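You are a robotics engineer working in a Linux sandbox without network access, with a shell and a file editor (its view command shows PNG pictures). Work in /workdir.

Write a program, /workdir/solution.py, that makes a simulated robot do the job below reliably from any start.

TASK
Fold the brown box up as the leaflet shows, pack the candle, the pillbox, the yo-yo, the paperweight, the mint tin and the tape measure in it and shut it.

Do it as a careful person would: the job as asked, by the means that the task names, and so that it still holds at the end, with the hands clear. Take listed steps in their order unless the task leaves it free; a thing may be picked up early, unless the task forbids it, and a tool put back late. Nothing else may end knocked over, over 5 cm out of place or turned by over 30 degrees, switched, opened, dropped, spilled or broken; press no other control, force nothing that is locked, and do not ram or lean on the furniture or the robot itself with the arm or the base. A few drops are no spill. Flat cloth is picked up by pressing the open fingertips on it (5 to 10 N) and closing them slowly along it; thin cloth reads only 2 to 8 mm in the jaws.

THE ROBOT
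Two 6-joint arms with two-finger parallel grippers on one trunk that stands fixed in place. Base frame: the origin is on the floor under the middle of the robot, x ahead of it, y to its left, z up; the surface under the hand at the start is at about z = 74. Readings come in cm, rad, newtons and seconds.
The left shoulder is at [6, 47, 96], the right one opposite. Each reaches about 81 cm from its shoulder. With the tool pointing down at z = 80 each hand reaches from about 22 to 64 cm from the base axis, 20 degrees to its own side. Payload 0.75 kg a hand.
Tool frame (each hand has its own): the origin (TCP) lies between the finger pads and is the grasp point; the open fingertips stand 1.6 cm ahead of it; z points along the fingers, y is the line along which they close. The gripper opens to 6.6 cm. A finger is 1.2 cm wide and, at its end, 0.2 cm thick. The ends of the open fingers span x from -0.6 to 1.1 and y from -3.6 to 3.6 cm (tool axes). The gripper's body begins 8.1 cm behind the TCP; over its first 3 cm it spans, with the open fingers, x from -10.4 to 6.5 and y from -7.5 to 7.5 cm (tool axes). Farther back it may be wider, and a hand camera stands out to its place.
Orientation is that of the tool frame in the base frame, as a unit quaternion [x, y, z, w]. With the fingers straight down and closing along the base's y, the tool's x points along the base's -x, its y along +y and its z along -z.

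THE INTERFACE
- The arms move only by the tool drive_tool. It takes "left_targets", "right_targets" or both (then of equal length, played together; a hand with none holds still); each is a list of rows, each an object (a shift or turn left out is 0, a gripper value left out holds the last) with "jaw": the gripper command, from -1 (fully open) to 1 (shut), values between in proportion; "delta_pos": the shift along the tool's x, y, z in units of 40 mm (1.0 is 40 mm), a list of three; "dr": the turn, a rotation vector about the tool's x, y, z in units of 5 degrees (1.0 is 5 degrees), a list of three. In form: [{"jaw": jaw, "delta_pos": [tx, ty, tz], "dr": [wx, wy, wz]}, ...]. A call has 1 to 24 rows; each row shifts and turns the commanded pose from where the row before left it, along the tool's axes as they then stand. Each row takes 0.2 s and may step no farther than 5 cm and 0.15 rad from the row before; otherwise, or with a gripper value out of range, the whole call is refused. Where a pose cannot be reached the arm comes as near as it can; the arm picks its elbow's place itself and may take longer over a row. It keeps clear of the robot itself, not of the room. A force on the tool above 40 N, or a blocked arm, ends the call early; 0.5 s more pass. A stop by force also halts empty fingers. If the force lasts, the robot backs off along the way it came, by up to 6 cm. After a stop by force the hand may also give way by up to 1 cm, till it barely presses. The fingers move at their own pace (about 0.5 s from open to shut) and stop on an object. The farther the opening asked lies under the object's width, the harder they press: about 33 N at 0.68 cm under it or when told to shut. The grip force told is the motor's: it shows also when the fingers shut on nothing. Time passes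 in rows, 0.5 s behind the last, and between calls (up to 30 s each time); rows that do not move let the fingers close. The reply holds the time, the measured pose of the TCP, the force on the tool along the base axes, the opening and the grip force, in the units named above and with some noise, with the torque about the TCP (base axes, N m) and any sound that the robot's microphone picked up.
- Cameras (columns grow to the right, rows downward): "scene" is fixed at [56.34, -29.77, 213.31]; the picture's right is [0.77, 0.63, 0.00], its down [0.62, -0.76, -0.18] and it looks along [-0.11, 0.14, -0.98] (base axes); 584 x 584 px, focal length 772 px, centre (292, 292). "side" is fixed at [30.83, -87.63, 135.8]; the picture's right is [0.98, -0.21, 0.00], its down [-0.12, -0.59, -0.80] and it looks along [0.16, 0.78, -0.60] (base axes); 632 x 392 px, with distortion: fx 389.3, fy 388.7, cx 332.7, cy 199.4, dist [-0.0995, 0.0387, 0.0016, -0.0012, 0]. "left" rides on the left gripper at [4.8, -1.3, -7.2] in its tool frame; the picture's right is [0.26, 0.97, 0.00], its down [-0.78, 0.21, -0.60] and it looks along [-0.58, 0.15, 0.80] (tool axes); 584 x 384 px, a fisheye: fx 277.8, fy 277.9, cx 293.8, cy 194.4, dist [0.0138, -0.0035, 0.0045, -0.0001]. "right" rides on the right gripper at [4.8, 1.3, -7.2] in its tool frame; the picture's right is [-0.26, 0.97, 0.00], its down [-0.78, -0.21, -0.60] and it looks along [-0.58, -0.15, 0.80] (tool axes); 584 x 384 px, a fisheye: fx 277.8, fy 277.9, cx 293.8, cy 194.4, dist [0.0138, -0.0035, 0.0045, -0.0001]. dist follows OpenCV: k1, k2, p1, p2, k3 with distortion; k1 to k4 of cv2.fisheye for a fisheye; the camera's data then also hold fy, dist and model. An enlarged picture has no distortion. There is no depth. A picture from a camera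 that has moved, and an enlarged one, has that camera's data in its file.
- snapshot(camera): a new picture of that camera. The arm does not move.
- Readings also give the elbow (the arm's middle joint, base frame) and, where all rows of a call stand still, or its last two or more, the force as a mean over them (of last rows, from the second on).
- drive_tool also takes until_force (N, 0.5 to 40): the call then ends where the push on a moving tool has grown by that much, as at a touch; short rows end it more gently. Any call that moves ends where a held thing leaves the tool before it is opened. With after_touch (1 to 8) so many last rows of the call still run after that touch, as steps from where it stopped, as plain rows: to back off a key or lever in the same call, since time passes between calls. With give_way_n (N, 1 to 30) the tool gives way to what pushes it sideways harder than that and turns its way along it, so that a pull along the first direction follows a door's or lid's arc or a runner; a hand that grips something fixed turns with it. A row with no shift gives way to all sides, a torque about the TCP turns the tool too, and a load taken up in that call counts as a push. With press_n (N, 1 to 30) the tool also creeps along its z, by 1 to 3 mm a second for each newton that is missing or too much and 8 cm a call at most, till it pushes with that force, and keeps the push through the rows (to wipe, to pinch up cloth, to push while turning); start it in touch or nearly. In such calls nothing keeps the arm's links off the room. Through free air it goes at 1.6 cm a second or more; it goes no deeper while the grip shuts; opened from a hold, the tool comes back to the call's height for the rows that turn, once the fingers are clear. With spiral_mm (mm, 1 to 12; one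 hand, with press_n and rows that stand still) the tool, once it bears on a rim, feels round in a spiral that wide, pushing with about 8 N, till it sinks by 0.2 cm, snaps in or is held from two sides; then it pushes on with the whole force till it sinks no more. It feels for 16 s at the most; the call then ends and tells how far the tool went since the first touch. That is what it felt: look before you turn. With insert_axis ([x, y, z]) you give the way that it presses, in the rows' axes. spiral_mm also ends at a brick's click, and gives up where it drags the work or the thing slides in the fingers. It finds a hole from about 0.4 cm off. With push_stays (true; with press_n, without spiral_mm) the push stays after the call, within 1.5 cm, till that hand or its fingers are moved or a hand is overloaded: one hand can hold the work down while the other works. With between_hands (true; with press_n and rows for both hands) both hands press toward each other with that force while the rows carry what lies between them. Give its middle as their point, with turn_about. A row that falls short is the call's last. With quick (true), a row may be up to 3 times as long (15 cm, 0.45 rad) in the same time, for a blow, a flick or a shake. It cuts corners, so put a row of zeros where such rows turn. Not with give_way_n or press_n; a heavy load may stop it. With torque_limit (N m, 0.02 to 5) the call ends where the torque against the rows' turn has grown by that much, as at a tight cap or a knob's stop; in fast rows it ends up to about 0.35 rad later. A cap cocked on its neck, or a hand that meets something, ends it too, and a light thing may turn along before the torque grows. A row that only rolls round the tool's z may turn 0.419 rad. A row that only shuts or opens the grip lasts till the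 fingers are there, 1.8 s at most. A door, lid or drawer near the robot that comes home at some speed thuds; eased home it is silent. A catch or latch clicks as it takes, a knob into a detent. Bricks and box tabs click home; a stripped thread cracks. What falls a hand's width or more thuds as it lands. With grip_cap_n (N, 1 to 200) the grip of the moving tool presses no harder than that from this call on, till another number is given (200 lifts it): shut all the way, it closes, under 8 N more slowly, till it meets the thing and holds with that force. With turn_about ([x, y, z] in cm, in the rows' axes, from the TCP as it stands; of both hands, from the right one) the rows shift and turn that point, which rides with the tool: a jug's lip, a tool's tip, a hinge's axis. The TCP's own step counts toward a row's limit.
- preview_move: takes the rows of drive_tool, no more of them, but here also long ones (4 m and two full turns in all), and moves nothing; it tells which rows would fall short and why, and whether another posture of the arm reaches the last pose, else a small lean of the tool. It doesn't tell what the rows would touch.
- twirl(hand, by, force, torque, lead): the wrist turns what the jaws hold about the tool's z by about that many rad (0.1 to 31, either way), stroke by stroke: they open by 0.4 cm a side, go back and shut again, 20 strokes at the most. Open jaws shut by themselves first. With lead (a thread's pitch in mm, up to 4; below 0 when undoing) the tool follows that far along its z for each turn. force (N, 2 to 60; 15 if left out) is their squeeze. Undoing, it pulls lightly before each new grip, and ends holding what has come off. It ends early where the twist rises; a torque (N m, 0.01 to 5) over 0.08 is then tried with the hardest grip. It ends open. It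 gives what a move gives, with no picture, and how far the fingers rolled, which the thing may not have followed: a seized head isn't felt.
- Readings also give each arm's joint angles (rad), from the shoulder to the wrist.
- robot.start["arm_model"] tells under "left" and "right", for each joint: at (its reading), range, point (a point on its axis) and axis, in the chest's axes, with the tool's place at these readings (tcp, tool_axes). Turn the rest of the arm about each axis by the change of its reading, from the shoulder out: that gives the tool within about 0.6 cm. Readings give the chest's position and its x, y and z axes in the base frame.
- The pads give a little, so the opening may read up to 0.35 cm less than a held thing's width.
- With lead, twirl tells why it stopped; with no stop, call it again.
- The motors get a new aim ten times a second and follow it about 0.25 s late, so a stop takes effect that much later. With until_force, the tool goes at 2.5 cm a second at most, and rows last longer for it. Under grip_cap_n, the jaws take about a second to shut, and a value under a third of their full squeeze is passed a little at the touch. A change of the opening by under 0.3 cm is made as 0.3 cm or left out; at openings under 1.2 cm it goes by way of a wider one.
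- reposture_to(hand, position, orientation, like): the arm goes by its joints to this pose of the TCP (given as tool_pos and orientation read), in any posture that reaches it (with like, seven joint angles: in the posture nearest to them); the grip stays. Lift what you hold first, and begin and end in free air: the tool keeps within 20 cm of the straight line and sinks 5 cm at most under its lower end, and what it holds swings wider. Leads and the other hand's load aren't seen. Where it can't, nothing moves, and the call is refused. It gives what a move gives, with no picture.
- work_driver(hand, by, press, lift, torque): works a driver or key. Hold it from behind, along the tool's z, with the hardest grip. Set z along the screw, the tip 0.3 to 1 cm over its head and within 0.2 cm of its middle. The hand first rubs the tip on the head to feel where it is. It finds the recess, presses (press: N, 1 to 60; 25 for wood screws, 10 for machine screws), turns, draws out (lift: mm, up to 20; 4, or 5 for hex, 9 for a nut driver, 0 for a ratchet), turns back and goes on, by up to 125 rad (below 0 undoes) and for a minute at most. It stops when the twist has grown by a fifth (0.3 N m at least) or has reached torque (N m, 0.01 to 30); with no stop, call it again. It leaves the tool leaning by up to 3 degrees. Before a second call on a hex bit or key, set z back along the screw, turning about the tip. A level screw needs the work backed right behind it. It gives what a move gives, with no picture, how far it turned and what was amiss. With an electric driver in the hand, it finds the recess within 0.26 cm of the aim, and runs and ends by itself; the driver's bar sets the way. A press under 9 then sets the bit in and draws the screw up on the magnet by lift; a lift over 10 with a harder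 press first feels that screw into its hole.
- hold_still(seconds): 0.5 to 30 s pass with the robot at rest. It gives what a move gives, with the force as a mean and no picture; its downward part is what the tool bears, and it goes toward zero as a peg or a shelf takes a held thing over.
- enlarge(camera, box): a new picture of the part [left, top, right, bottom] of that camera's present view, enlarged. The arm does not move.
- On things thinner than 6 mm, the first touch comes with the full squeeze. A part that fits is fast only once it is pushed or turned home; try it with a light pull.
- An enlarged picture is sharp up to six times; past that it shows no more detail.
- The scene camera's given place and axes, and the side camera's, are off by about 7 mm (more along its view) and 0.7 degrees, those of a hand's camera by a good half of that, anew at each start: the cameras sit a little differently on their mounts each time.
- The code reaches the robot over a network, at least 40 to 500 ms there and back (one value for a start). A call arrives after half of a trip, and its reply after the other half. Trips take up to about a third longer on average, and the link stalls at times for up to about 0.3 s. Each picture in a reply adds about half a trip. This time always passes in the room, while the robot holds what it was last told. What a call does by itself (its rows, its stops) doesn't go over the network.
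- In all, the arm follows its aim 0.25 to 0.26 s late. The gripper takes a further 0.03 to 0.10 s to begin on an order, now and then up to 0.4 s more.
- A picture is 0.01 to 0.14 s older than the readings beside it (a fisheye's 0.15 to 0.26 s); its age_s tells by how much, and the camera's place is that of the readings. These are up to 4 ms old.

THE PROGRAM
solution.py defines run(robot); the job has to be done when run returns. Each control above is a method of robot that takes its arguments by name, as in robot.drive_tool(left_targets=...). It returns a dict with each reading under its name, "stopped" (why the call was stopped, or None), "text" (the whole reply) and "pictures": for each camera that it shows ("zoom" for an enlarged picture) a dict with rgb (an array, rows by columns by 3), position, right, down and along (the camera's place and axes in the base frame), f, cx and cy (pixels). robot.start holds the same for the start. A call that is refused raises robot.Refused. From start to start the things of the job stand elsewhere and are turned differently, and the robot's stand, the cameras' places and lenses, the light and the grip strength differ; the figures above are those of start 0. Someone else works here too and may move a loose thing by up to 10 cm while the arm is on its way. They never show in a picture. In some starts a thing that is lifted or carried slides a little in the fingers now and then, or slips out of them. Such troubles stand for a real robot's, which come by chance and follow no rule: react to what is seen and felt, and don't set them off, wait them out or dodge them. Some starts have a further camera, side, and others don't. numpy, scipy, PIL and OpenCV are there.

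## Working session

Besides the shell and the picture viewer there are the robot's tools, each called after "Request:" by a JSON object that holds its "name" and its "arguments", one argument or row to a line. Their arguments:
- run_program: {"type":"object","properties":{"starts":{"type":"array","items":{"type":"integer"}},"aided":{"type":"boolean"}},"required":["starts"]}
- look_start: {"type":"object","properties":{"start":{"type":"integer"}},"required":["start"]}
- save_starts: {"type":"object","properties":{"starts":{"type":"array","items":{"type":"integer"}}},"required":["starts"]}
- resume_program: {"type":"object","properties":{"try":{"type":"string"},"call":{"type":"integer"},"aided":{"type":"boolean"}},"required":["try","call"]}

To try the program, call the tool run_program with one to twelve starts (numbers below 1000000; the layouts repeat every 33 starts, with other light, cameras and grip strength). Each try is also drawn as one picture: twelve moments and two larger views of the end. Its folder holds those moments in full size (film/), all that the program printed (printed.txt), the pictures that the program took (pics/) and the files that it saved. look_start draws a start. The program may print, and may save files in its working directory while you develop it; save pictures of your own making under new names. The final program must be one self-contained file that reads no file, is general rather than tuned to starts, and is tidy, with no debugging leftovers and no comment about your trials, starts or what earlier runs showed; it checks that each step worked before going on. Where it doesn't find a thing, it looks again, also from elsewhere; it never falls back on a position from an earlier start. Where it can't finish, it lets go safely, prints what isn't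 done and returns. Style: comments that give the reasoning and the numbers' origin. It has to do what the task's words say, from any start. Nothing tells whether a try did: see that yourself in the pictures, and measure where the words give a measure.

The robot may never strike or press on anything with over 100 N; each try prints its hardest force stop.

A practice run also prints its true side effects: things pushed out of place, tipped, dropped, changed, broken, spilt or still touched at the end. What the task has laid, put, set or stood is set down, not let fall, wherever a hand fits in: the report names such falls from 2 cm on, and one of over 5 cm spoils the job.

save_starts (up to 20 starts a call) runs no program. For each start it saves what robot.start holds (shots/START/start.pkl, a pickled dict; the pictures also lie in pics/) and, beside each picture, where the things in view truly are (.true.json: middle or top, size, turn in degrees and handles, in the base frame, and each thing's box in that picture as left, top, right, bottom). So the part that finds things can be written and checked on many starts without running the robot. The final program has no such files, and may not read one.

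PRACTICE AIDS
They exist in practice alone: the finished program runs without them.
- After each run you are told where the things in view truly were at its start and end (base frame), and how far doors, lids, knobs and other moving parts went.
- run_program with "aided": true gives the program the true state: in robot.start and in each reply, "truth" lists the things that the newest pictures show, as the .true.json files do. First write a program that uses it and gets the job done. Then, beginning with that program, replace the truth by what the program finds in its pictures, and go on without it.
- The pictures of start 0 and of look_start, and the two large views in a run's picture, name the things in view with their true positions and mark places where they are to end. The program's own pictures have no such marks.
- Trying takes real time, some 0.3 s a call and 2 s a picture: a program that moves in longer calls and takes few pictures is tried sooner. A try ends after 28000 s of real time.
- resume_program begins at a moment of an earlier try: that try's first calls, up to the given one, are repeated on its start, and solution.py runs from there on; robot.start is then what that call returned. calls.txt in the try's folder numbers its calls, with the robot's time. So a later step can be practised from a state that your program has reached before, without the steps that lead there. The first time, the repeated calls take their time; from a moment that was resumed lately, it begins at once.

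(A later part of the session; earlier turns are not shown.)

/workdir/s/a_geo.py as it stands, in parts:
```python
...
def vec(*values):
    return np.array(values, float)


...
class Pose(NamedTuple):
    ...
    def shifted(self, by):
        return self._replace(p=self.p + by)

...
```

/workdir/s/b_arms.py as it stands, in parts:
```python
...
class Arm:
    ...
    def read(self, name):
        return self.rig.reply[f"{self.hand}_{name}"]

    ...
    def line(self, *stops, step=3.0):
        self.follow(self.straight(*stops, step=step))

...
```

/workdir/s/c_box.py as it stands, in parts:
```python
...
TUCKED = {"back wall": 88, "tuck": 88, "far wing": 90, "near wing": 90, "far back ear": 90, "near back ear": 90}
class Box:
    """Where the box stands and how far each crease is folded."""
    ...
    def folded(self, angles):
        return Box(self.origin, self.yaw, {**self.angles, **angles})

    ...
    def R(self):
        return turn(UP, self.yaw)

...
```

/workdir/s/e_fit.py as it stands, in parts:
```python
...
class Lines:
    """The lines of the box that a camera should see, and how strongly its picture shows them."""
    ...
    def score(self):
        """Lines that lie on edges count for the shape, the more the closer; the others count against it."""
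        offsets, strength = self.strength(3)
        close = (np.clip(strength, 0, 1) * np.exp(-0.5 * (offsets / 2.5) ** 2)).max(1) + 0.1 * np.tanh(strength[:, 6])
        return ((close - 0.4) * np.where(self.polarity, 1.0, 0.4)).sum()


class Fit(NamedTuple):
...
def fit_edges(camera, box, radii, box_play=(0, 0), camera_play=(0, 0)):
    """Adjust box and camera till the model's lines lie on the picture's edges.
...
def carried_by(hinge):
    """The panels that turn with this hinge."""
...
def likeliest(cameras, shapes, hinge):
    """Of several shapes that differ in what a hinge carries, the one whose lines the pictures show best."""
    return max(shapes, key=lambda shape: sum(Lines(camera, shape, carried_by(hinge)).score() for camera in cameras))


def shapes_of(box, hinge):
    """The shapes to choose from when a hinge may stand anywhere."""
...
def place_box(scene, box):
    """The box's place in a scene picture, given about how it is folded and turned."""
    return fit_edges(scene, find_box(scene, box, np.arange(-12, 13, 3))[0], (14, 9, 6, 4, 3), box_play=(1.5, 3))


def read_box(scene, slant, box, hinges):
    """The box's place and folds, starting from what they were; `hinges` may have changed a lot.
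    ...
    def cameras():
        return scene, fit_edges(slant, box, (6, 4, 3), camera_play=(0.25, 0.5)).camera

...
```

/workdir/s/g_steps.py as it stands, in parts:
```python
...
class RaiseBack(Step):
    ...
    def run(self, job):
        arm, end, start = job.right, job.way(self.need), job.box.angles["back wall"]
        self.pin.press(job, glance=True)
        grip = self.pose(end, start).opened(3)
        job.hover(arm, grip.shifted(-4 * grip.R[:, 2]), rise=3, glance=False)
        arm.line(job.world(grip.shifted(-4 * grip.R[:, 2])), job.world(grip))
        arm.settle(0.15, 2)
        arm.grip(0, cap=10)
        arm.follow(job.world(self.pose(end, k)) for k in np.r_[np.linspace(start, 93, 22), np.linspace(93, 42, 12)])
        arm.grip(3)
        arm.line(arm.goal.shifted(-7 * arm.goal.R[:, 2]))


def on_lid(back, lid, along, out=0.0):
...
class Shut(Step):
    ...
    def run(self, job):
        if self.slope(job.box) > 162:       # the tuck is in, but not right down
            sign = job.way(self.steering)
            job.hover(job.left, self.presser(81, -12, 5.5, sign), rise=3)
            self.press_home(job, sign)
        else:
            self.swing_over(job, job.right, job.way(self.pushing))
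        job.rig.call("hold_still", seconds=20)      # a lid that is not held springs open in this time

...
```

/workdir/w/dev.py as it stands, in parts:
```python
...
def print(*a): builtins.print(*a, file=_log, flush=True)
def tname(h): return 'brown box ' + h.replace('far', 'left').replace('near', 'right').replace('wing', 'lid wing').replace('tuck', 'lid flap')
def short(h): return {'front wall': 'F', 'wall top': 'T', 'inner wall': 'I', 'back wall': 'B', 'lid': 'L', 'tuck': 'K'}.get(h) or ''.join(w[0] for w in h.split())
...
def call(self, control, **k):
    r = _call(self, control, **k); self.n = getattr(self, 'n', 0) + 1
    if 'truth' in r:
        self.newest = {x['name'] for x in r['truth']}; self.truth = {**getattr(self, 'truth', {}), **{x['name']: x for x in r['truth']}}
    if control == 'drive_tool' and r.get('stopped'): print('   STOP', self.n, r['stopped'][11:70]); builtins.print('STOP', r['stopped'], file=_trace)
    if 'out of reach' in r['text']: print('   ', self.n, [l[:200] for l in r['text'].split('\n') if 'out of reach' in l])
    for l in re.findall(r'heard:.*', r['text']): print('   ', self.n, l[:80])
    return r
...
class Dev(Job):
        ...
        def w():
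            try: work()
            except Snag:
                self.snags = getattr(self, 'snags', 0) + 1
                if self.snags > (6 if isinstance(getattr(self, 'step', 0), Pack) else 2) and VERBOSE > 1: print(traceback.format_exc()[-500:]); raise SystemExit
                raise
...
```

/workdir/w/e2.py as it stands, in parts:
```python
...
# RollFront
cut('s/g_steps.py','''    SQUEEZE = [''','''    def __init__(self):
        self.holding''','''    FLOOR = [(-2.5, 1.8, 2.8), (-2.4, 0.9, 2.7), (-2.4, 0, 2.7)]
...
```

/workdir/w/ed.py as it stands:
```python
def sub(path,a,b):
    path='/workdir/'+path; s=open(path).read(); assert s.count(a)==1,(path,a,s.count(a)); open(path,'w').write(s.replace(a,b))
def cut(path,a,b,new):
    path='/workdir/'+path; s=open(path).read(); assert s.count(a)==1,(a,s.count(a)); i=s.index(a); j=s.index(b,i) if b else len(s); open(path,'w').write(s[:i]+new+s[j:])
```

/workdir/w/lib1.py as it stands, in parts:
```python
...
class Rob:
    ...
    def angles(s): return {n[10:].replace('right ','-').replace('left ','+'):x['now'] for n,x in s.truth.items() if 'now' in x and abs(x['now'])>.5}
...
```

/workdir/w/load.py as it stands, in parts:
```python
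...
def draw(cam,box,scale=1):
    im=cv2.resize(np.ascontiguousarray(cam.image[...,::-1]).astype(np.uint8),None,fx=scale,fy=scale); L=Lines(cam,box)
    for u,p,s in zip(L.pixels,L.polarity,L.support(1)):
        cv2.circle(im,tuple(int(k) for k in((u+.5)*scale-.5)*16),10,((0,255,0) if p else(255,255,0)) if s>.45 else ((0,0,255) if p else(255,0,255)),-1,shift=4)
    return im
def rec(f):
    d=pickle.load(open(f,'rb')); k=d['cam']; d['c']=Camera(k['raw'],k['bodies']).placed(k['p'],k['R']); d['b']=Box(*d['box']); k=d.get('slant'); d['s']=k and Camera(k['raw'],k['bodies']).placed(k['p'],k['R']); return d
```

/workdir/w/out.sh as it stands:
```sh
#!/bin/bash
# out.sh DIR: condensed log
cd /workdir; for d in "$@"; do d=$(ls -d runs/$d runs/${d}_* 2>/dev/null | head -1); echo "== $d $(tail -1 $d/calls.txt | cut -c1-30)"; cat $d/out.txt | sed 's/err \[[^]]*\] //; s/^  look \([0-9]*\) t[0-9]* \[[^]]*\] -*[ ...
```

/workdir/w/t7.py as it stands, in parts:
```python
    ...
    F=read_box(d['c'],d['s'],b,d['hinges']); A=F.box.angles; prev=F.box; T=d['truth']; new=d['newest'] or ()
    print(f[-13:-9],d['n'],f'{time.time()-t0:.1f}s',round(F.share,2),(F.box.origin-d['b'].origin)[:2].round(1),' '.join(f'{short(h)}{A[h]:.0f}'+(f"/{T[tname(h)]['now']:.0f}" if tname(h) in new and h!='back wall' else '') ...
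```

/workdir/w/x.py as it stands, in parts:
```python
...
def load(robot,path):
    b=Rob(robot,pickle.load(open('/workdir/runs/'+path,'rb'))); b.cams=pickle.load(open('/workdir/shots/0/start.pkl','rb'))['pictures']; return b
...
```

```bash
cd /workdir && cat s/e_fit.py | head -160; sed -n 60,188p s/c_box.py
```

```text
# ------------------------------------------------------------------------------- fitting the box to pictures

class Lines:
    """The lines of the box that a camera should see, and how strongly its picture shows them."""

    def __init__(self, camera, box, panels=None):
        points, along = box.lines()
        wanted = np.tile((EDGE_HINGE == 0) | (box.edge_angles() > 25), 2)
        if panels is not None:
            wanted &= np.tile(np.isin(EDGE_PANEL, panels), 2)
        index = np.flatnonzero(wanted & ~camera.misses(points))
        sight = points[index] - camera.p
        index = index[box.cast(camera.p, unit(sight))[0] > np.linalg.norm(sight, axis=1) - 0.1]
        pixels = camera.project(points[index])
        tangent = unit(camera.project(points[index] + 0.02 * along[index]) - pixels + 1e-9)
        normal = tangent[:, ::-1] * (1, -1)
        # Card on one side only makes an outline, known by its colour; any other line is a change of shade.
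        card = box.cast(camera.p, camera.rays(pixels[:, None] + normal[:, None] * vec(-2.5, -0.4, 0.4, 2.5)[:, None]))[1] >= 0
        polarity = card[:, 1].astype(int) - card[:, 2]
        keep = np.where(polarity == 0, card[:, 0] & card[:, 3], card[:, 0] != card[:, 3])
        self.camera, self.index, self.polarity = camera, index[keep], polarity[keep]
        self.pixels, self.tangent, self.normal = pixels[keep], tangent[keep], normal[keep]
        self.panel = EDGE_PANEL[self.index % len(EDGE_PANEL)]

    def strength(self, radius):
        """Offsets across the lines, and at each of them the step in the picture; 1 is a clear edge."""
        offsets = np.arange(-radius - 1.5, radius + 1.6, 0.5)
        if not len(self.index):
            return offsets[3:-3], np.zeros((0, len(offsets) - 6))
        across = self.pixels[:, None] + self.normal[:, None] * offsets[:, None]
        profile = np.mean([sample(self.camera.features, across + k * self.tangent[:, None], np.nan)
                           for k in (-1.5, 0, 1.5)], 0)
        step = np.nan_to_num(profile[:, :-6] - profile[:, 6:])
        polarity = self.polarity[:, None]
        return offsets[3:-3], np.where(polarity, polarity * step[..., 0] / 0.3, abs(step[..., 1]) / 0.25)

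    def nearest(self, radius):
        """For each line the offset of the nearest clear edge, and whether there is one."""
        offsets, strength = self.strength(radius)
        best = (np.minimum(strength, 0.8) * np.exp(-0.5 * (offsets / radius) ** 2) + 0.1 * strength).argmax(1)
        peak = strength[np.arange(len(best)), best]
        weights = np.clip(strength - peak[:, None] / 2, 0, None) * (abs(offsets - offsets[best][:, None]) <= 2)
        return (weights * offsets).sum(1) / (weights.sum(1) + 1e-9), peak > 0.35

    def support(self, radius=1.5):
        """How well each line is borne out, from 0 to 1."""
        return np.clip(self.strength(radius)[1].max(1), 0, 1)

    def score(self):
        """Lines that lie on edges count for the shape, the more the closer; the others count against it."""
        offsets, strength = self.strength(3)
        close = (np.clip(strength, 0, 1) * np.exp(-0.5 * (offsets / 2.5) ** 2)).max(1) + 0.1 * np.tanh(strength[:, 6])
        return ((close - 0.4) * np.where(self.polarity, 1.0, 0.4)).sum()


class Fit(NamedTuple):
    box: Box
    camera: Camera
    count: int              # outline samples in view
    share: float            # of them, those that the picture bears out
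    certainty: np.ndarray   # inverse covariance of the camera's shift and turn


def fit_edges(camera, box, radii, box_play=(0, 0), camera_play=(0, 0)):
    """Adjust box and camera till the model's lines lie on the picture's edges.

    Edges are sought within each of `radii` pixels in turn. A play is how far place (cm) and turn (degrees)
    may be off; 0 holds them fixed."""
    play = np.r_[[camera_play[0]] * 3, [np.radians(camera_play[1])] * 3, [box_play[0]] * 2, box_play[1]]
    free = np.flatnonzero(play)

    def state(x):
        return (camera.placed(camera.p + x[:3], spin(x[3:6]) @ camera.R),
                box.moved(box.origin + vec(*x[6:8], 0), box.yaw + x[8]))

    def across(x, lines):
        seen_by, shape = state(x)
        return (seen_by.project(shape.lines()[0][lines.index]) * lines.normal).sum(1)

    x, certainty = np.zeros(len(play)), np.eye(len(free))
    for radius in radii:
        lines = Lines(*state(x))
        offset, found = lines.nearest(radius)
        trust = found * np.where(lines.polarity, 1.0, 0.5 if radius < 5 else 0.0)
        here = across(x, lines)
        slope = np.array([across(x + 0.001 * k, lines) - here for k in np.diag(play)[free]]).T / 0.001
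        step, spread = np.zeros(len(free)), max(0.5, radius / 5)
        for _ in range(4):
            # Neighbouring samples err alike, so about six of them count as one.
            weight = trust / (spread ** 2 + (slope @ step - offset) ** 2) / 6
            certainty = slope.T @ (slope * weight[:, None]) + np.eye(len(free))
            step = np.linalg.solve(certainty, slope.T @ (weight * offset) - x[free] / play[free])
        x[free] += step * play[free]
    lines = Lines(*state(x))
    borne = lines.support(1.0)[lines.polarity != 0] > 0.45
    return Fit(*state(x)[::-1], len(borne), borne.sum() / max(len(borne), 1),
               (certainty / np.outer(play[free], play[free]))[:6, :6])


def carried_by(hinge):
    """The panels that turn with this hinge."""
    family = [hinge]
    for name in HINGES:
        if PANELS[name].parent in family:
            family.append(name)
    return [NAMES.index(name) for name in family]


def likeliest(cameras, shapes, hinge):
    """Of several shapes that differ in what a hinge carries, the one whose lines the pictures show best."""
    return max(shapes, key=lambda shape: sum(Lines(camera, shape, carried_by(hinge)).score() for camera in cameras))


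def shapes_of(box, hinge):
    """The shapes to choose from when a hinge may stand anywhere."""
    if hinge == "front wall":
        # The strip bends at its top crease first, and at the inner one when that is square. Unless it is
        # rolled round the ears, it springs well back from upright.
        return [box.folded({hinge: wall, "wall top": min(bend, 88), "inner wall": max(bend - 88, 0)})
                for wall in range(0, 73, 6) for bend in range(0, 133, 12)] + [box.folded(ROLLED)]
    if hinge == "back wall":
        return [box.folded({hinge: wall, "lid": lid}) for wall in range(0, 94, 3)
                for lid in range(0, 94, 6) if lid < wall + 10]
    return [box.folded({hinge: angle}) for angle in range(0, 112, 3)]


def place_box(scene, box):
    """The box's place in a scene picture, given about how it is folded and turned."""
    return fit_edges(scene, find_box(scene, box, np.arange(-12, 13, 3))[0], (14, 9, 6, 4, 3), box_play=(1.5, 3))


def read_box(scene, slant, box, hinges):
    """The box's place and folds, starting from what they were; `hinges` may have changed a lot.

    From above, a flap that lies flat looks like one that is raised by 25 degrees; the hand camera's slanting
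    view tells them apart."""
    def cameras():
        return scene, fit_edges(slant, box, (6, 4, 3), camera_play=(0.25, 0.5)).camera

    box = place_box(scene, box).box
    for hinge in hinges:
        box = likeliest(cameras(), shapes_of(box, hinge), hinge)
    if "back wall" in hinges and box.angles["lid"] > 60:
        for _ in range(2):      # the slanting view is set anew by the first choice
            box = likeliest(cameras(), [box] + [box.folded({**TUCKED, "lid": k}) for k in range(76, 93, 4)], "floor")
    box = fit_edges(scene, box, (4, 3, 2), box_play=(0.5, 1)).box
    both = cameras()
    for changes in ((0, 4, -4, 8, -8, 12, -12), (0, 1.5, -1.5)):    # a crease's friction lets it rest so far apart
        for hinge in box.loose_hinges():
            box = likeliest(both, [box.folded({hinge: box.angles[hinge] + k}) for k in changes], hinge)
    return fit_edges(scene, box, (3, 2, 2), box_play=(0.5, 1))


# --------------------------------------------------------------------------------------------- calibration

class Sighting(NamedTuple):
    """A hand camera's pose as the readings give it, and as found from the blank's outline."""
    hand: str
CELL, CORNER = 0.04, vec(-16, -35)      # grain and origin of the blank's raster


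def blank_raster():
    """Which panel each point of the flat blank belongs to; -1 beside it."""
    raster = np.full((1400, 800), -1, np.int16)
    for k, panel in enumerate(PANELS.values()):
        corners = ((np.array(panel.outline) - CORNER) / CELL - 0.5) * 16
        cv2.fillPoly(raster, [np.round(corners).astype(np.int32)], k, shift=4)
    return raster


RASTER = blank_raster()


def panel_under(xy):
    cells = np.clip((xy - CORNER) / CELL, 0, [799, 1399]).astype(int)
    return RASTER[cells[..., 1], cells[..., 0]]


def edge_samples(spacing=0.45):
    """Points along all cut edges and creases: panel, place, outward normal and the crease's hinge or 0."""
    samples = []
    for k, panel in enumerate(PANELS.values()):
        corners = np.array(panel.outline, float)
        for a, b in zip(corners, np.roll(corners, -1, 0)):
            length = np.linalg.norm(b - a)
            count, normal = int((length - 0.3) / spacing), vec(b[1] - a[1], a[0] - b[0]) / length
            for share in (np.arange(count) + 0.5) / max(count, 1):
                place = a + (b - a) * (0.15 + share * (length - 0.3)) / length
                beyond = panel_under(place + 0.08 * normal)
                if beyond < 0 or NAMES[beyond] == panel.parent or PANELS[NAMES[beyond]].parent == NAMES[k]:
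                    samples.append((k, (*place, CARD / 2), (*normal, 0), max(k, beyond) * (beyond >= 0)))
    return [np.array(column) for column in zip(*samples)]


EDGE_PANEL, EDGE_PLACE, EDGE_NORMAL, EDGE_HINGE = edge_samples()
# The rolled front wall holds itself, its ears and the sides square.
ROLLED = {"front wall": 90, "wall top": 83, "inner wall": 97, "far side": 90, "near side": 90,
          "far front ear": 90, "near front ear": 90}
# So do the walls hold all that hangs on the lid, once its tuck is in.
TUCKED = {"back wall": 88, "tuck": 88, "far wing": 90, "near wing": 90, "far back ear": 90, "near back ear": 90}


class Box:
    """Where the box stands and how far each crease is folded."""

    def __init__(self, origin, yaw, angles=None):
        self.origin, self.yaw = vec(*origin), float(yaw)
        self.angles = dict(angles or dict.fromkeys(HINGES, 0.0))

    def moved(self, origin, yaw):
        return Box(origin, yaw, self.angles)

    def put(self, pose):
        return self.moved(pose.p, np.degrees(np.arctan2(pose.R[1, 0], pose.R[0, 0])))

    def folded(self, angles):
        return Box(self.origin, self.yaw, {**self.angles, **angles})

    @property
    def R(self):
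        return turn(UP, self.yaw)

    def point(self, local):
        return self.origin + local @ self.R.T

    def local(self, point):
        return (point - self.origin) @ self.R

    def world(self, pose):
        return Pose(self.point(pose.p), self.R @ pose.R, pose.opening)

    def own(self, pose):
        return Pose(self.local(pose.p), self.R.T @ pose.R, pose.opening)

    def holds(self, point):
        return (abs(self.local(point)[:2]) < (HALF_WIDTH, HALF_DEPTH)).all()

    def frames(self):
        """For each panel the rotation and shift that take the flat blank's points to the base frame."""
        frames = {"floor": (self.R, self.origin)}
        for name in HINGES:
            panel = PANELS[name]
            R, t = frames[panel.parent]
            fold = turn(np.cross(panel.out, UP), self.angles[name])
            frames[name] = (R @ fold, t + R @ (panel.hinge - fold @ panel.hinge))
        return [np.array(column) for column in zip(*(frames[name] for name in NAMES))]

    def edges(self):
        R, t = self.frames()
        return np.einsum("nij,nj->ni", R[EDGE_PANEL], EDGE_PLACE) + t[EDGE_PANEL]

    def lines(self):
        """Every edge sample on the inner and then on the outer face, and the edge's direction there."""
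        R = self.frames()[0][EDGE_PANEL]
        middle, out, face = self.edges(), np.einsum("nij,nj->ni", R, EDGE_NORMAL), R[..., 2]
        # The inner faces of a folded crease meet short of the hinge.
        short = np.tan(np.radians(np.clip(self.edge_angles(), 0, 120) / 2))
        inner = middle + (face - out * short[:, None]) * CARD / 2
        return np.r_[inner, middle - face * CARD / 2], np.tile(np.cross(out, face), (2, 1))

    def edge_angles(self):
        return vec(0, *(self.angles[name] for name in HINGES))[EDGE_HINGE]

    def has(self, angles):
        return angles.items() <= self.angles.items()

    def loose_hinges(self):
        """The creases that are bent and free to swing."""
        held = HINGES if self.has(TUCKED) else ROLLED if self.has(ROLLED) else ()
        return [name for name in HINGES if self.angles[name] > 4 and name not in held]

    def cast(self, eye, rays):
        """How far each ray goes till it meets card, and the panel that it meets (-1: none)."""
        depth, met = np.full(rays.shape[:-1], np.inf), np.full(rays.shape[:-1], -1)
        for k, (R, t) in enumerate(zip(*self.frames())):
            start, along = (eye - t) @ R, rays @ R
            for face in (0.0, CARD / 2, CARD):
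                reach = (face - start[2]) / (along[..., 2] + 1e-12)
                hit = (reach > 0) & (reach < depth) & (panel_under(start[:2] + reach[..., None] * along[..., :2]) == k)
                depth[hit], met[hit] = reach[hit], k
        return depth, met

    def front_profile(self):
        """Joints of the front wall's strip as (y, z) from its hinge, and the direction of each piece."""
        slopes = np.cumsum([self.angles[name] for name in ("front wall", "wall top", "inner wall")])
        pieces = np.c_[cos(slopes), sin(slopes)] * vec(WALL, ROLL_TOP, INNER_WALL)[:, None]
        return np.cumsum(pieces, 0), slopes
```

```bash
cd /workdir && cat w/load.py; W=100 w/out.sh 079_start2 079_start5 079_start6 079_start8 | sed 's/way [lr] [^;]*;//g; s/move \([0-9]*\) \([a-z]*\)[^;]*\(left\|right\)[^;]*;/m\1 \2 \3;/g' | cut -c1-900
```

```text
import pickle,json,glob,sys,time,os
for f in sorted(glob.glob('/workdir/s/*.py')): exec(compile(open(f).read(),f,'exec'))
sys.path.insert(0,'/workdir/w'); from mont import mont
np.set_printoptions(precision=2,suppress=True,linewidth=200)
def bodies_of(r): return np.concatenate([body_of(h,vec(*r[h+'_joint angles'])[[0,1,3,4,5,6]],r[h+'_width']) for h in('right','left')])
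def start(s):
    st=pickle.load(open(f'/workdir/shots/{s}/start.pkl','rb'))
    T={t['name']:t for f in glob.glob(f'/workdir/shots/{s}/pics/*.true.json') for t in json.load(open(f))['things']}
    return st,T
def draw(cam,box,scale=1):
    im=cv2.resize(np.ascontiguousarray(cam.image[...,::-1]).astype(np.uint8),None,fx=scale,fy=scale); L=Lines(cam,box)
    for u,p,s in zip(L.pixels,L.polarity,L.support(1)):
        cv2.circle(im,tuple(int(k) for k in((u+.5)*scale-.5)*16),10,((0,255,0) if p else(255,255,0)) if s>.45 else ((0,0,255) if p else(255,0,255)),-1,shift=4)
    return im
def rec(f):
    d=pickle.load(open(f,'rb')); k=d['cam']; d['c']=Camera(k['raw'],k['bodies']).placed(k['p'],k['R']); d['b']=Box(*d['box']); k=d.get('slant'); d['s']=k and Camera(k['raw'],k['bodies']).placed(k['p'],k['R']); return d
== runs/079_start2 1103 2078.8 s snapshot
cal right 8 [ 0.01 0.08 -0.15 -3.7 -0.56 -1.7 ] [-0.44 -0.03 0.45] t 47.9;cal left 15 [-0.18 -0.2 -0.09 0.03 1.75 0.48] [-0.29 -0.2 -0.42] t 90.2
78 folding the near side:; H5.88;5.9/24;4.2/19; @101 ns6; H5.88;5.8/25;5.7/27;5.6/26;5.5/29;5.0/25; @128 ns27;  @149 ns78 nfe0/-5
149 folding the far side:; carry to [ 42. -10.] -12.0; @161 nfe0/-5;  H6.03;6.0/23;5.9/24;5.7/23;5.6/24;4.7/19; @187 fs30 nfe0/-5; @208 fs45 nfe0/-5; @230 fs76 nfe0/-5; @251 fs80 nfe0/-5
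251 turning the near front ear in:; carry to [ 40. -11.] -8.0; @265 nfe0/-5; @286 ns68 nfe66/65
286 turning the near back ear in:;  @307 ns63 nbe66
307 turning the far back ear in:;  @328 fs76 fbe62
328 turning the far front ear in:; carry to [ 36. -16.] -4.0; @340 fs80; @362 fs74 ffe58
362 folding the wall top:; H6.1;6.1/24;6.0/25;5.9/23;5.7/23;5.0/20; @389 T14 ffe62
389 raising the front wall:;  @408 F32 T34;  @428 F42 T26
428 rolling the inner wall into its slots:; carry to [ 39. -12.] 4.0; @440 F38 T26/17 fs84 ffe74;   468 click, click; @479 F90
479 folding the far wing:;  H5.4;5.3/20;5.2/21;5.1/21;4.7/17;3.5/13; @502 fw18/20;  @518 fw18/26;  H5.03;4.9/21;4.6/24;3.8/17;3.2/12; @540 fw16/32;  @560 fbe62 fw93/94
560 folding the near wing:; carry to [ 39. -11.] 4.0;  H5.18;5.1/29;5.0/24;4.9/27;4.7/26;4.3/25; @594 nw36/31; @614 nw87/88
614 folding the tuck:; H5.18;5.1/23;5.0/26;4.9/27;4.7/29;3.6/20; @639 K28/29; @658 K60/60; @675 K70/71
675 squaring the back ears:; @704 fbe90 nbe92
704 raising the back wall:;  @725 B15/30 L18/-0 K66/71 fbe94;  @747 B24/35 L12/-0 K60/61
747 packing the candle, the pillbox, the yo-yo, the paperweight, the mint tin, the tape measure:; carry to [ 37. -10.] 8.0; @759 B24/33 L12/-0; m761 candle left; @783 B24/33 L12/-0; m785 candle right;Stopped (the candle is not where it was); looking again.; @798 B24/33 L12/-0; m799 candle right; @822 B24/33 L12/-0; m823 pillbox left; @848 B24/33 L12/-0; m850 yo left; @872 B24/33 L12/-0; m874 yo right; @898 B24/33 L12/-0; m899 paperweight left;Stopped (the paperweight is not where it was); looking again.; @908 B24/33 L12/-0; m911 paperweight left; @933 B24/33 L12/-0; m935 paperweight right; @959 B24/33 L12/-0; m960 mint left; @982 B24/33 L12/-0; m984 mint right; @1007 B24/33 L12/-0; m1008 tape left; @1030 B24/33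 L12/-0; m1032 tape right; @1056 B24/33 L12/-0; @1059 B24/33 L12/-0
1059 shutting the lid:; taken F89 T81 I98 B91 L70 K61 fbe94 nbe94 [ 0.1 -0.1] tilt 0 [0. 7.8 9.3]; nested F89 T81 I98 B86 L76 K99 fbe89 nbe89 [ 0.1 -0.1] tilt 0 [0.2 5.7 8.7]; in F90 T81 I98 B87 L86 K103 ffe90 nbe89 [ 0.1 -0.2] tilt 0 [0.1 6.1 5.9]; down F89 T81 I98 B87 L91 K88 nfe90 nbe89 [ 0.1 -0.2] tilt 0 [-0.4 7.9 4.7]; left off F89 T81 I98 B87 L91 K88 fbe89 nbe90 [ 0.1 -0.1] tilt 0 [-0.3 8.1 7.2]; @1103 B88 L88 K62/88 fbe82 fw81 nbe84 nw79;
== runs/079_start5 1007 1733.4 s snapshot
cal right 8 [ 0.03 0.48 -0.34 -4.2 -2.59 1.51] [-0.23 -0.04 -0.26] t 42.3;cal left 15 [-0.13 0.33 -0.21 -0.58 -2.02 3.6 ] [-0.43 -0.14 0.46] t 79.0
77 folding the near side:; H6.13;6.1/23;6.0/25;5.9/26;5.6/26;5.2/29; @102 ns30;  @123 ns81 nfe0/-11 nbe0/-11
123 folding the far side:; carry to [ 42. -12.] -8.0; @135 nfe0/-11;  H5.99;6.0/23;5.9/23;5.8/24;5.6/24;3.3/11; @160 fs12 nfe0/-11; @182 fs48 nfe0/-11; @206 fs78 nfe0/-11
206 turning the near front ear in:; @228 ns76 nfe68/65
228 turning the near back ear in:; carry to [ 40. -21.] -4.0; @239 nbe0/-11;  @259 ns81 nbe64/64
259 turning the far back ear in:;  @280 fs72 fbe62/63
280 turning the far front ear in:; @302 fs68 ffe62
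302 folding the wall top:; H6.18;6.1/25;6.0/24;5.9/23;5.8/25;0.0/8; @328 T22; @347 T22
347 raising the front wall:;  @367 F36 T30 ffe64 ns72 nfe68
367 rolling the inner wall into its slots:; carry to [ 39. -12.] 4.0; @381 T29/18 fs77 ffe70;   412 click, click; @422 F90 fbe59/62
422 folding the far wing:;  H5.37;5.3/24;5.2/22;5.1/21;4.4/17;3.4/19; @449 fbe59/62 fw21/21;  @465 fw21/22;  H5.02;4.9/27;4.7/25;4.2/17;3.1/16; @486 fw24/32;  @509 fw92/92
509 folding the near wing:; carry to [ 39. -12.] 4.0;  H5.08;5.0/27;4.9/28;4.8/25;4.6/26;2.3/7; @543 nw32/29; @566 nw87/89
566 folding the tuck:; H5.24;5.2/27;5.1/26;5.0/27;4.8/31;4.2/32; @591 K27/31; @612 K74/74
612 squaring the back ears:; @643 fbe92 nbe94/95
643 raising the back wall:;  @663 B24/29 L6/-0
663 packing the candle, the pillbox, the yo-yo, the paperweight, the mint tin, the tape measure:; carry to [ 37. -10.] 8.0; @676 B24/29 L6/-1 K64/74 fbe90/94; m678 candle left; @699 B24/29 L6/-1 K64/74; m701 candle right; @723 B24/29 L6/-1 K64/74 nbe92/95; m724 pillbox right; @748 B24/29 L6/-1 K64/74; m749 yo left; @771 B24/29 L6/-1 K64/74 nbe92/95; m773 yo right; @796 B24/29 L6/-1 K64/74 nbe92/95; m797 paperweight left; @819 B24/29 L6/-1 K64/74 nbe92/95; m821 paperweight right; @843 B24/29 L6/-1 K64/74 nbe92/95; m844 mint left; @866 B24/29 L6/-1 K64/74 nbe92/95; m868 mint right; @891 B24/29 L6/-1 K64/74 nbe92/95; m892 tape left;Stopped (the grip on the tape measure is amiss); looking again.; @907 B24/29 L6/-1 K64/74; m910 tape left; @932 B24/29 L6/-1 K64/74 nbe92/95; m934 tape right; @958 B24/29 L6/-1 K64/74 fbe90/94 nbe92/95; @961 B24/29 L6/-1 K64/74 nbe92/95
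961 shutting the lid:; taken F89 T82 I97 B91 L68 K74 fbe95 nbe95 [-0.9 0.2] tilt 0 [0.1 7.6 9.4]; nested F89 T82 I97 B85 L76 K100 fbe89 nbe91 [-0.9 0.2] tilt 0 [0.3 5.9 8.6]; in F89 T82 I97 B86 L85 K100 ffe90 nbe90 [-0.9 0.1] tilt 0 [0.1 6.3 5.8]; down F89 T82 I97 B87 L91 K88 nfe90 nbe90 [-0.9 0.1] tilt 0 [-0.5 7.9 4.5]; left off F89 T82 I97 B87 L91 K88 fbe89 nbe90 [-0.9 0.1] tilt 0 [-0.5 8.1 7.3]; @1007 B86 L90 K64/88 fbe82 fw86 nbe78 nw79;
== runs/079_start6 1177 2050.7 s snapshot
cal right 8 [ 0.01 0.18 -0.15 -3.61 -2.95 -4.39] [ 0.13 0.26 -0.14] t 44.3; carry to [ 40. -17.] 22.513443926007007;cal left 14 [-0.43 -0.01 -0.33 -1.16 2.86 -0.51] [-0.16 0.11 0.29] t 112.3
94 folding the near side:;  H6.14;6.1/21;5.0/17;2.7/8; @114 ns0; carry to [ 41. -16.] 26.094558188512682; H6.07;6.0/22;4.1/17; @149 ns0/0; H6.07;6.0/22;5.9/24;5.8/26;5.6/26;5.2/28; @172 ns24/28; @193 ns81/83 nbe0/-10
193 folding the far side:; carry to [ 41. -16.] -8.0; @203 nbe0/-10; H5.81;5.8/25;5.7/25;5.6/22;5.0/20;3.1/16; @228 fs20 nbe0/-10; @247 fs36 nbe0/-10; @270 fs76 nbe0/-10; @291 fs78 nbe0/-10
291 turning the near front ear in:; carry to [ 40. -12.] -4.0; @302 nfe0/-10;  @323 ns80 nfe62/63
323 turning the near back ear in:;  @342 ns78 nbe63
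342 turning the far back ear in:;  @363 fs75 fbe60
363 turning the far front ear in:; carry to [ 36. -16.] 0.0; @374 fs82; @397 fs74 ffe60
397 folding the wall top:; H5.68;5.6/24;5.5/19;5.5/20;4.9/17;4.5/18; @421 T12
421 raising the front wall:;  @440 F30 T38 ffe66 ns69 nfe70;  @458 F34
458 rolling the inner wall into its slots:; carry to [ 39. -12.] 4.0; @470 T36/10 I0/9 fs82 ffe76;   500 click, click; @508 F90
508 folding the far wing:;  H5.21;5.2/23;5.1/21;5.0/22;4.7/18;3.5/21; @536 fw16/23;  @558 fbe58/61 fw93/92
558 folding the near wing:; carry to [ 39. -12.] 4.0;  H5.51;5.2/25;3.5/16; @590 nw10/0;  H5.21;5.1/29;5.0/26;4.9/30;4.7/27;Stopped (the force on the tool passed its limit at 40 N); looking again.; @615 nw32/29;Stopped (the force on the tool passed its limit at 40 N); looking again.; @637 nw54/55; @657 nw94/90
657 folding the tuck:; H5.35;5.3/23;4.0/20;1.2/10; @679 K12/0 nw90/90; H5.38;5.3/23;4.0/20;2.2/12; @699 K12/0; H5.31;5.3/28;3.3/20; @718 K12/0; H5.31;5.3/28;5.2/27;2.9/20; @741 K14/7; H5.25;5.2/29;5.0/24;4.9/26;4.4/24;3.7/27; @765 K18/27; @785 K74/74
785 squaring the back ears:;  @812 fbe94 nbe93/94
812 raising the back wall:;  @833 B24/29 L6/-0 fbe89
833 packing the candle, the pillbox, the yo-yo, the paperweight, the mint tin, the tape measure:; m835 candle left; @855 B24/29 L6/-0 fbe93; m857 candle right; @880 B24/29 L6/-0; m881 pillbox left; @903 B24/29 L6/-0; m905 pillbox right; @928 B24/29 L6/-0; m929 yo left; @949 B24/29 L6/-0; m951 yo right; @973 B24/29 L6/-0; m974 paperweight left; @996 B24/29 L6/-0; m998 paperweight right; @1020 B24/29 L6/-0; m1021 mint left; @1042 B24/29 L6/-0; m1046 mint right; @1068 B24/29 L6/-0; m1069 tape left; @1092 B24/29 L6/-0; m1094 tape right; @1115 B24/29 L6/-0 fbe89/94; @1118 B24/29 L6/-0 fbe89/94
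1118 shutting the lid:; carry to [38. -9.] 8.0; @1133 B24/28 L6/-0 K68/74 fbe93/94; taken F89 T81 I98 B91 L68 K74 fbe94 nbe94 [-0.3 -0.6] tilt 0 [-0.1 7.5 9.4]; nested F89 T81 I98 B87 L74 K103 fbe94 nbe94 [-0.3 -0.6] tilt 0 [0.2 5.7 8.7]; in F89 T81 I98 B87 L85 K104 ffe90 nbe90 [-0.3 -0.6] tilt 0 [0.1 6.1 5.9]; down F89 T81 I98 B87 L91 K88 nfe90 nbe90 [-0.3 -0.5] tilt 0 [-0.5 8. 4.4]; left off F89 T81 I98 B88 L92 K88 fbe90 nbe90 [-0.3 -0.5] tilt 0 [-0.4 8.1 7. ]; @1177 B88 L88 K88/89;
== runs/079_start8 947 1563.0 s snapshot
cal right 8 [-0.01 -0.42 0.7 0.25 1.57 -0.84] [-0.16 -0.28 0.5 ] t 37.8;cal left 15 [ 0.66 -0.7 0.68 2.9 -4.64 2.04] [ 0.35 -0. -0.22] t 72.2
77 folding the near side:; H5.92;5.9/21;5.8/24;5.7/24;5.5/27;5.1/27; @103 ns28/28;  @126 ns80/82 nfe0/-9 nbe0/-9
126 folding the far side:; carry to [ 45. -16.] -12.0; @138 nfe0/-9 nbe0/-9;  H5.76;5.7/22;5.6/20;5.5/22;5.0/15;0.0/7; @163 fs12 nfe0/-9 nbe0/-9; @183 fs33 nfe0/-9 nbe0/-9; @206 fs80 fbe0/-8 nfe0/-9 nbe0/-9
206 turning the near front ear in:; @225 fbe0/-8 ns78/79 nfe64/65 nbe0/-9
225 turning the near back ear in:;  @242 fbe0/-8 ns81 nbe62/62
242 turning the far back ear in:;  @262 fs74 fbe60/61
262 turning the far front ear in:; carry to [ 38. -18.] -8.0; @273 fs80; @294 fs69 ffe64
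294 folding the wall top:; H6.31;6.3/24;6.2/22;6.1/22;5.7/18;1.2/9; @320 T21; @339 T22
339 raising the front wall:;  @361 F36 ns72
361 rolling the inner wall into its slots:; carry to [ 39. -12.] 4.0; @375 F30 fs81 ffe71;   401 click, click; @410 F90 fbe58/61
410 folding the far wing:;  H5.26;5.2/21;5.1/23;5.0/21;3.3/22; @431 fw15;  @456 fw88
456 folding the near wing:;  H5.56;5.5/26;5.4/27;5.2/31;5.0/25;4.5/27; @479 nw33/33;Stopped (the force on the tool passed its limit at 40 N); looking again.; @501 fbe58/61 nw60/60; @523 fbe58/61 nw90/92
523 folding the tuck:; H4.96;4.9/23;4.8/23;4.7/23;4.6/24;4.0/24; @547 K22 fbe58/61; @567 K70 fbe58/61
567 squaring the back ears:; @598 fbe93/94 nbe90/93
598 raising the back wall:;  @619 B27/28 fbe86
619 packing the candle, the pillbox, the yo-yo, the paperweight, the mint tin, the tape measure:; m620 candle left; m642 candle right; @665 fbe84; m666 pillbox right; @691 nbe88/93; m692 yo left; @710 nbe88/93; m711 yo right; @733 nbe86/93; m734 paperweight left; @754 nbe86/93; m755 paperweight right; @778 nbe84/91; m779 mint left;Stopped (the held thing left the tool); looking again.; @795 nbe85/91; m798 mint left; @819 nbe85/91; m820 mint right; @844 nbe85/91; m845 tape left; @866 nbe89/91; m867 tape right; @890 nbe85/91; @893 nbe89/91
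893 shutting the lid:; carry to [38. -8.] 8.0; @906 fw95/89 nbe81/91; taken F89 T81 I98 B92 L68 K72 fbe92 nbe91 [0. 0.9] tilt 0 [-0.1 7.5 9.5]; nested F89 T81 I98 B85 L76 K101 fbe89 nbe90 [0. 1.] tilt 0 [0.1 5.8 8.7]; in F89 T81 I98 B86 L85 K104 nfe90 nbe89 [0. 0.9] tilt 0 [0.2 6.3 5.8]; down F89 T81 I98 B87 L92 K88 ffe90 nfe90 [0. 0.9] tilt 0 [-0.3 7.9 4.5]; left off F89 T81 I98 B87 L92 K88 fbe89 nbe89 [0. 0.9] tilt 0 [-0.3 8.1 7.3]; @947 B88/87 L92/92 K88 fbe90/89 fw90 nbe90/89;
```

```bash
cd /workdir && cat s/d_cam.py | sed -n 60,118p; cat > w/t15.py <<'F'
exec(open('/workdir/w/load.py').read())
ims=[]
for run,n in (('079_start9',786),('079_start10',652),('079_start2',725)):
    for f in sorted(glob.glob(f'/workdir/runs/{run}/d*_look.pkl')):
        d=pickle.load(open(f,'rb'))
        if d['n']==n:
            d=rec(f); b=d['b']; t=Box(b.origin,b.yaw,{**d['before'][2],'back wall':29,'lid':0})
            sl=fit_edges(d['s'],t,(6,4,3),camera_play=(.25,.5)).camera
            print(f,[(round(Lines(c,k,carried_by('back wall')).score(),1),len(Lines(c,k,carried_by('back wall')).index)) for k in (b,t) for c in (d['c'],sl)], {k:v for k,v in t.angles.items() if v})
            ims.append(np.hstack([cv2.resize(draw(d['c'],t),(500,500)),cv2.resize(draw(sl,t,2)[100:700,250:950],(583,500))]))
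cv2.imwrite('/workdir/w/m.png',np.vstack(ims[:2]))
F
python3 w/t15.py
```

```text
def sample(image, pixels, outside=0.0):
    """Bilinear samples at an array of pixel places of two or more dimensions."""
    return cv2.remap(image, pixels[..., 0].astype(np.float32), pixels[..., 1].astype(np.float32),
                     cv2.INTER_LINEAR, borderMode=cv2.BORDER_CONSTANT, borderValue=(outside,) * 3)


def blur(image, sigma):
    return cv2.GaussianBlur(image, (0, 0), sigma)


def disc(radius):
    return cv2.getStructuringElement(cv2.MORPH_ELLIPSE, (2 * radius + 1,) * 2)


def morph(mask, operation, radius):
    return cv2.morphologyEx(mask.astype(np.uint8), operation, disc(radius)) > 0


def warmth(image):
    """Red against blue, free of brightness: about 0.6 on card, 0 on the table and the robot, below on blue."""
    return np.log((image[..., 0] + 8) / (image[..., 2] + 8))


def lightness(image):
    return np.log(image.mean(-1) + 8)


class Grid:
    """A level raster in the base frame; its rows run along y and its columns along x."""

    def __init__(self, low, high, cell):
        self.low, self.cell = vec(*low), cell
        self.xy = np.stack(np.meshgrid(*(np.arange(a, b, cell, float) for a, b in zip(low, high))), -1)

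    def points(self, z):
        return np.concatenate([self.xy, np.full_like(self.xy[..., :1], z)], -1)

    def cells(self, points):
        return (points[..., :2] - self.low) / self.cell

    def look_up(self, values, points):
        cells = np.clip(np.round(self.cells(points)), 0, vec(*self.xy.shape[1::-1]) - 1).astype(int)
        return values[cells[..., 1], cells[..., 0]]

    def view(self, camera, z):
        """The picture as seen from straight above, true for whatever lies at height z."""
        points = self.points(z)
        pixels = camera.project(points)
        pixels_per_cell = self.cell * camera.focal[0] / np.linalg.norm(points.mean((0, 1)) - camera.p)
        return sample(blur(camera.image, max(0.4 * pixels_per_cell, 0.5)), pixels)

    def distance_to(self, mask):
        """Signed distance in cm, negative inside the mask."""
        def outside(k):
            return cv2.distanceTransform((~k).astype(np.uint8), cv2.DIST_L2, 5)

        return np.clip((outside(mask) - outside(~mask)) * self.cell, -50, 50)
/workdir/runs/079_start9/d035_look.pkl [(np.float64(85.4), 428), (np.float64(20.9), 212), (np.float64(163.0), 451), (np.float64(50.7), 142)] {'front wall': 90, 'wall top': 83, 'inner wall': 97, 'back wall': 29, 'tuck': 66, 'far side': 90, 'far front ear': 90, 'far back ear': 94.5, 'far wing': 93.0, 'near side': 90, 'near front ear': 90, 'near back ear': 94.5, 'near wing': 91.5}
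/workdir/runs/079_start10/d028_look.pkl [(np.float64(50.1), 332), (np.float64(-7.4), 117), (np.float64(106.2), 448), (np.float64(54.2), 145)] {'front wall': 90, 'wall top': 83, 'inner wall': 97, 'back wall': 29, 'tuck': 72, 'far side': 90, 'far front ear': 90, 'far back ear': 90, 'far wing': 96.0, 'near side': 90, 'near front ear': 90, 'near back ear': 93, 'near wing': 90}
/workdir/runs/079_start2/d033_look.pkl [(np.float64(142.7), 398), (np.float64(40.8), 106), (np.float64(142.0), 442), (np.float64(44.3), 113)] {'front wall': 90, 'wall top': 83, 'inner wall': 97, 'back wall': 29, 'tuck': 70.5, 'far side': 90, 'far front ear': 90, 'far back ear': 90, 'far wing': 94.5, 'near side': 90, 'near front ear': 90, 'near back ear': 91.5, 'near wing': 87}
```

```bash
cd /workdir && python3 - <<'F'
exec(open('w/ed.py').read())
sub('s/e_fit.py','''        return [box.folded({hinge: wall, "lid": lid}) for wall in range(0, 94, 3)
                for lid in range(0, 94, 6) if lid < wall + 10]
''','''        lids = range(0, 94, 6) if box.angles["lid"] > 4 else (0,)       # an unbroken crease stays flat
        return [box.folded({hinge: wall, "lid": lid}) for wall in range(0, 94, 3) for lid in lids if lid < wall + 10]
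''')
sub('s/e_fit.py','''    box = place_box(scene, box).box
    for hinge in hinges:
        box = likeliest(cameras(), shapes_of(box, hinge), hinge)
''','''    box = place_box(scene, box).box
    for _ in range(2 * bool(hinges)):       # a wrong shape is misplaced, and a misplaced box is misread
        for hinge in hinges:
            box = likeliest(cameras(), shapes_of(box, hinge), hinge)
        box = fit_edges(scene, box, (9, 6, 4, 3), box_play=(1, 2)).box
''')
sub('s/e_fit.py','''    box = fit_edges(scene, box, (4, 3, 2), box_play=(0.5, 1)).box
    both''','''    both''')
sub('s/g_steps.py','''        arm.line(arm.goal.shifted(-7 * arm.goal.R[:, 2]))
''','''        arm.line(arm.goal.shifted(-7 * arm.goal.R[:, 2]))
        job.box = job.box.folded({"back wall": 29})
''')
sub('s/g_steps.py','''        job.rig.call("hold_still", seconds=20) ''','''        job.box = job.box.folded({**TUCKED, "lid": 90})
        job.rig.call("hold_still", seconds=20) ''')
F
cat > w/t16.py <<'F'
exec(open('/workdir/w/load.py').read())
from multiprocessing import Pool
def tname(h): return 'brown box ' + h.replace('far', 'left').replace('near', 'right').replace('wing', 'lid wing').replace('tuck', 'lid flap')
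def short(h): return {'front wall': 'F', 'wall top': 'T', 'inner wall': 'I', 'back wall': 'B', 'lid': 'L', 'tuck': 'K'}.get(h) or ''.join(w[0] for w in h.split())
def one(f):
    d=pickle.load(open(f,'rb'))
    if not d['hinges'] or (ONLY and ONLY not in d['hinges']): return
    d=rec(f); b0=Box(*d['before']); T=d['truth']
    if 'back wall' in d['hinges']:
        b0=b0.folded({**TUCKED,'lid':90}) if d['n']>900 else b0.folded({'back wall':29,'lid':0})
    t0=time.time(); b=read_box(d['c'],d['s'],b0,d['hinges']).box; dt=time.time()-t0
    c=vec(*T['brown box']['centre'][:2]); o=d['b']
    return f"{f[14:26]} {d['n']} "+' '.join(f"{short(h)} {o.angles[h]:.0f}>{b.angles[h]:.0f}"+(f"/{T[tname(h)]['now']:.0f}" if tname(h) in d['newest'] else '') for h in d['hinges']+(('lid','tuck') if 'back wall' in d['hinges'] else ())), o.origin[:2]-c, b.origin[:2]-c, dt, max(abs(o.angles[h]-b.angles[h]) for h in d['hinges'])
ONLY=sys.argv[1]
with Pool(8) as p: R=[r for r in p.map(one,sorted(f for a in sys.argv[2:] for f in glob.glob(f'/workdir/runs/{a}/d*_look.pkl'))) if r]
for r in R:
    if r[4]>6 or np.linalg.norm(r[1]-r[2])>.3 or ONLY: print(r[0],r[1],r[2],round(r[3],1))
print(len(R),'mean err',np.mean([np.linalg.norm(r[1]) for r in R]),np.mean([np.linalg.norm(r[2]) for r in R]))
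F
nproc; time python3 w/t16.py "back wall" "079*"; time python3 w/t16.py "" "079*"
```

```text
2
079_start10/ 652 B 88>27/28 L 92>0/-0 K 88>70/70 [0.36 0.11] [0.42 0.08] 11.1
079_start2/d 725 B 15>30 L 18>0/-0 K 66>69/71 [-0.21  0.08] [-0.22  0.06] 11.0
079_start2/d 747 B 24>33 L 12>0/-0 K 60>65/61 [-0.21  0.15] [-0.22  0.13] 7.9
079_start2/d 1103 B 88>88 L 88>92 K 62>88/88 [-0.18 -0.04] [-0.15 -0.01] 32.9
079_start5/d 663 B 24>30/29 L 6>0/-0 K 72>72/74 [ 0.85 -0.07] [ 0.85 -0.1 ] 11.3
079_start5/d 1007 B 86>88/87 L 90>88 K 64>88/88 [ 0.88 -0.06] [ 0.91 -0.17] 33.1
079_start6/d 833 B 24>30/29 L 6>0/-0 K 72>66/74 [0.39 0.6 ] [0.38 0.6 ] 10.7
079_start6/d 1177 B 88>88 L 88>88 K 88>88/89 [0.29 0.54] [0.29 0.54] 33.0
079_start8/d 619 B 27>30/28 L 0>0/-0 K 72>68/72 [ 0.15 -1.01] [ 0.18 -1.07] 11.1
079_start8/d 947 B 88>87/87 L 92>90/92 K 88>78 [ 0.11 -0.97] [ 0.1  -0.96] 25.4
079_start9/d 786 B 92>30/29 L 84>0/-0 K 68>62/66 [ 0.29 -0.17] [ 0.27 -0.06] 8.1
11 mean err 0.584235446623683 0.5918580615563744
079_start10/ 652 B 88>27/28 L 92>0/-0 K 88>70/70 [0.36 0.11] [0.42 0.08] 9.9
079_start2/d 725 B 15>30 L 18>0/-0 K 66>69/71 [-0.21  0.08] [-0.22  0.06] 10.5
079_start2/d 747 B 24>33 L 12>0/-0 K 60>65/61 [-0.21  0.15] [-0.22  0.13] 10.5
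079_start5/d 367 F 36>28 [ 1.01 -0.13] [ 1.01 -0.11] 23.9
079_start9/d 786 B 92>30/29 L 84>0/-0 K 68>62/66 [ 0.29 -0.17] [ 0.27 -0.06] 2.5
159 mean err 0.571673453436584 0.5723851568516359
real	0m36.951s
user	1m9.086s
sys	0m0.649s

real	3m45.409s
user	7m20.320s
sys	0m3.246s
```

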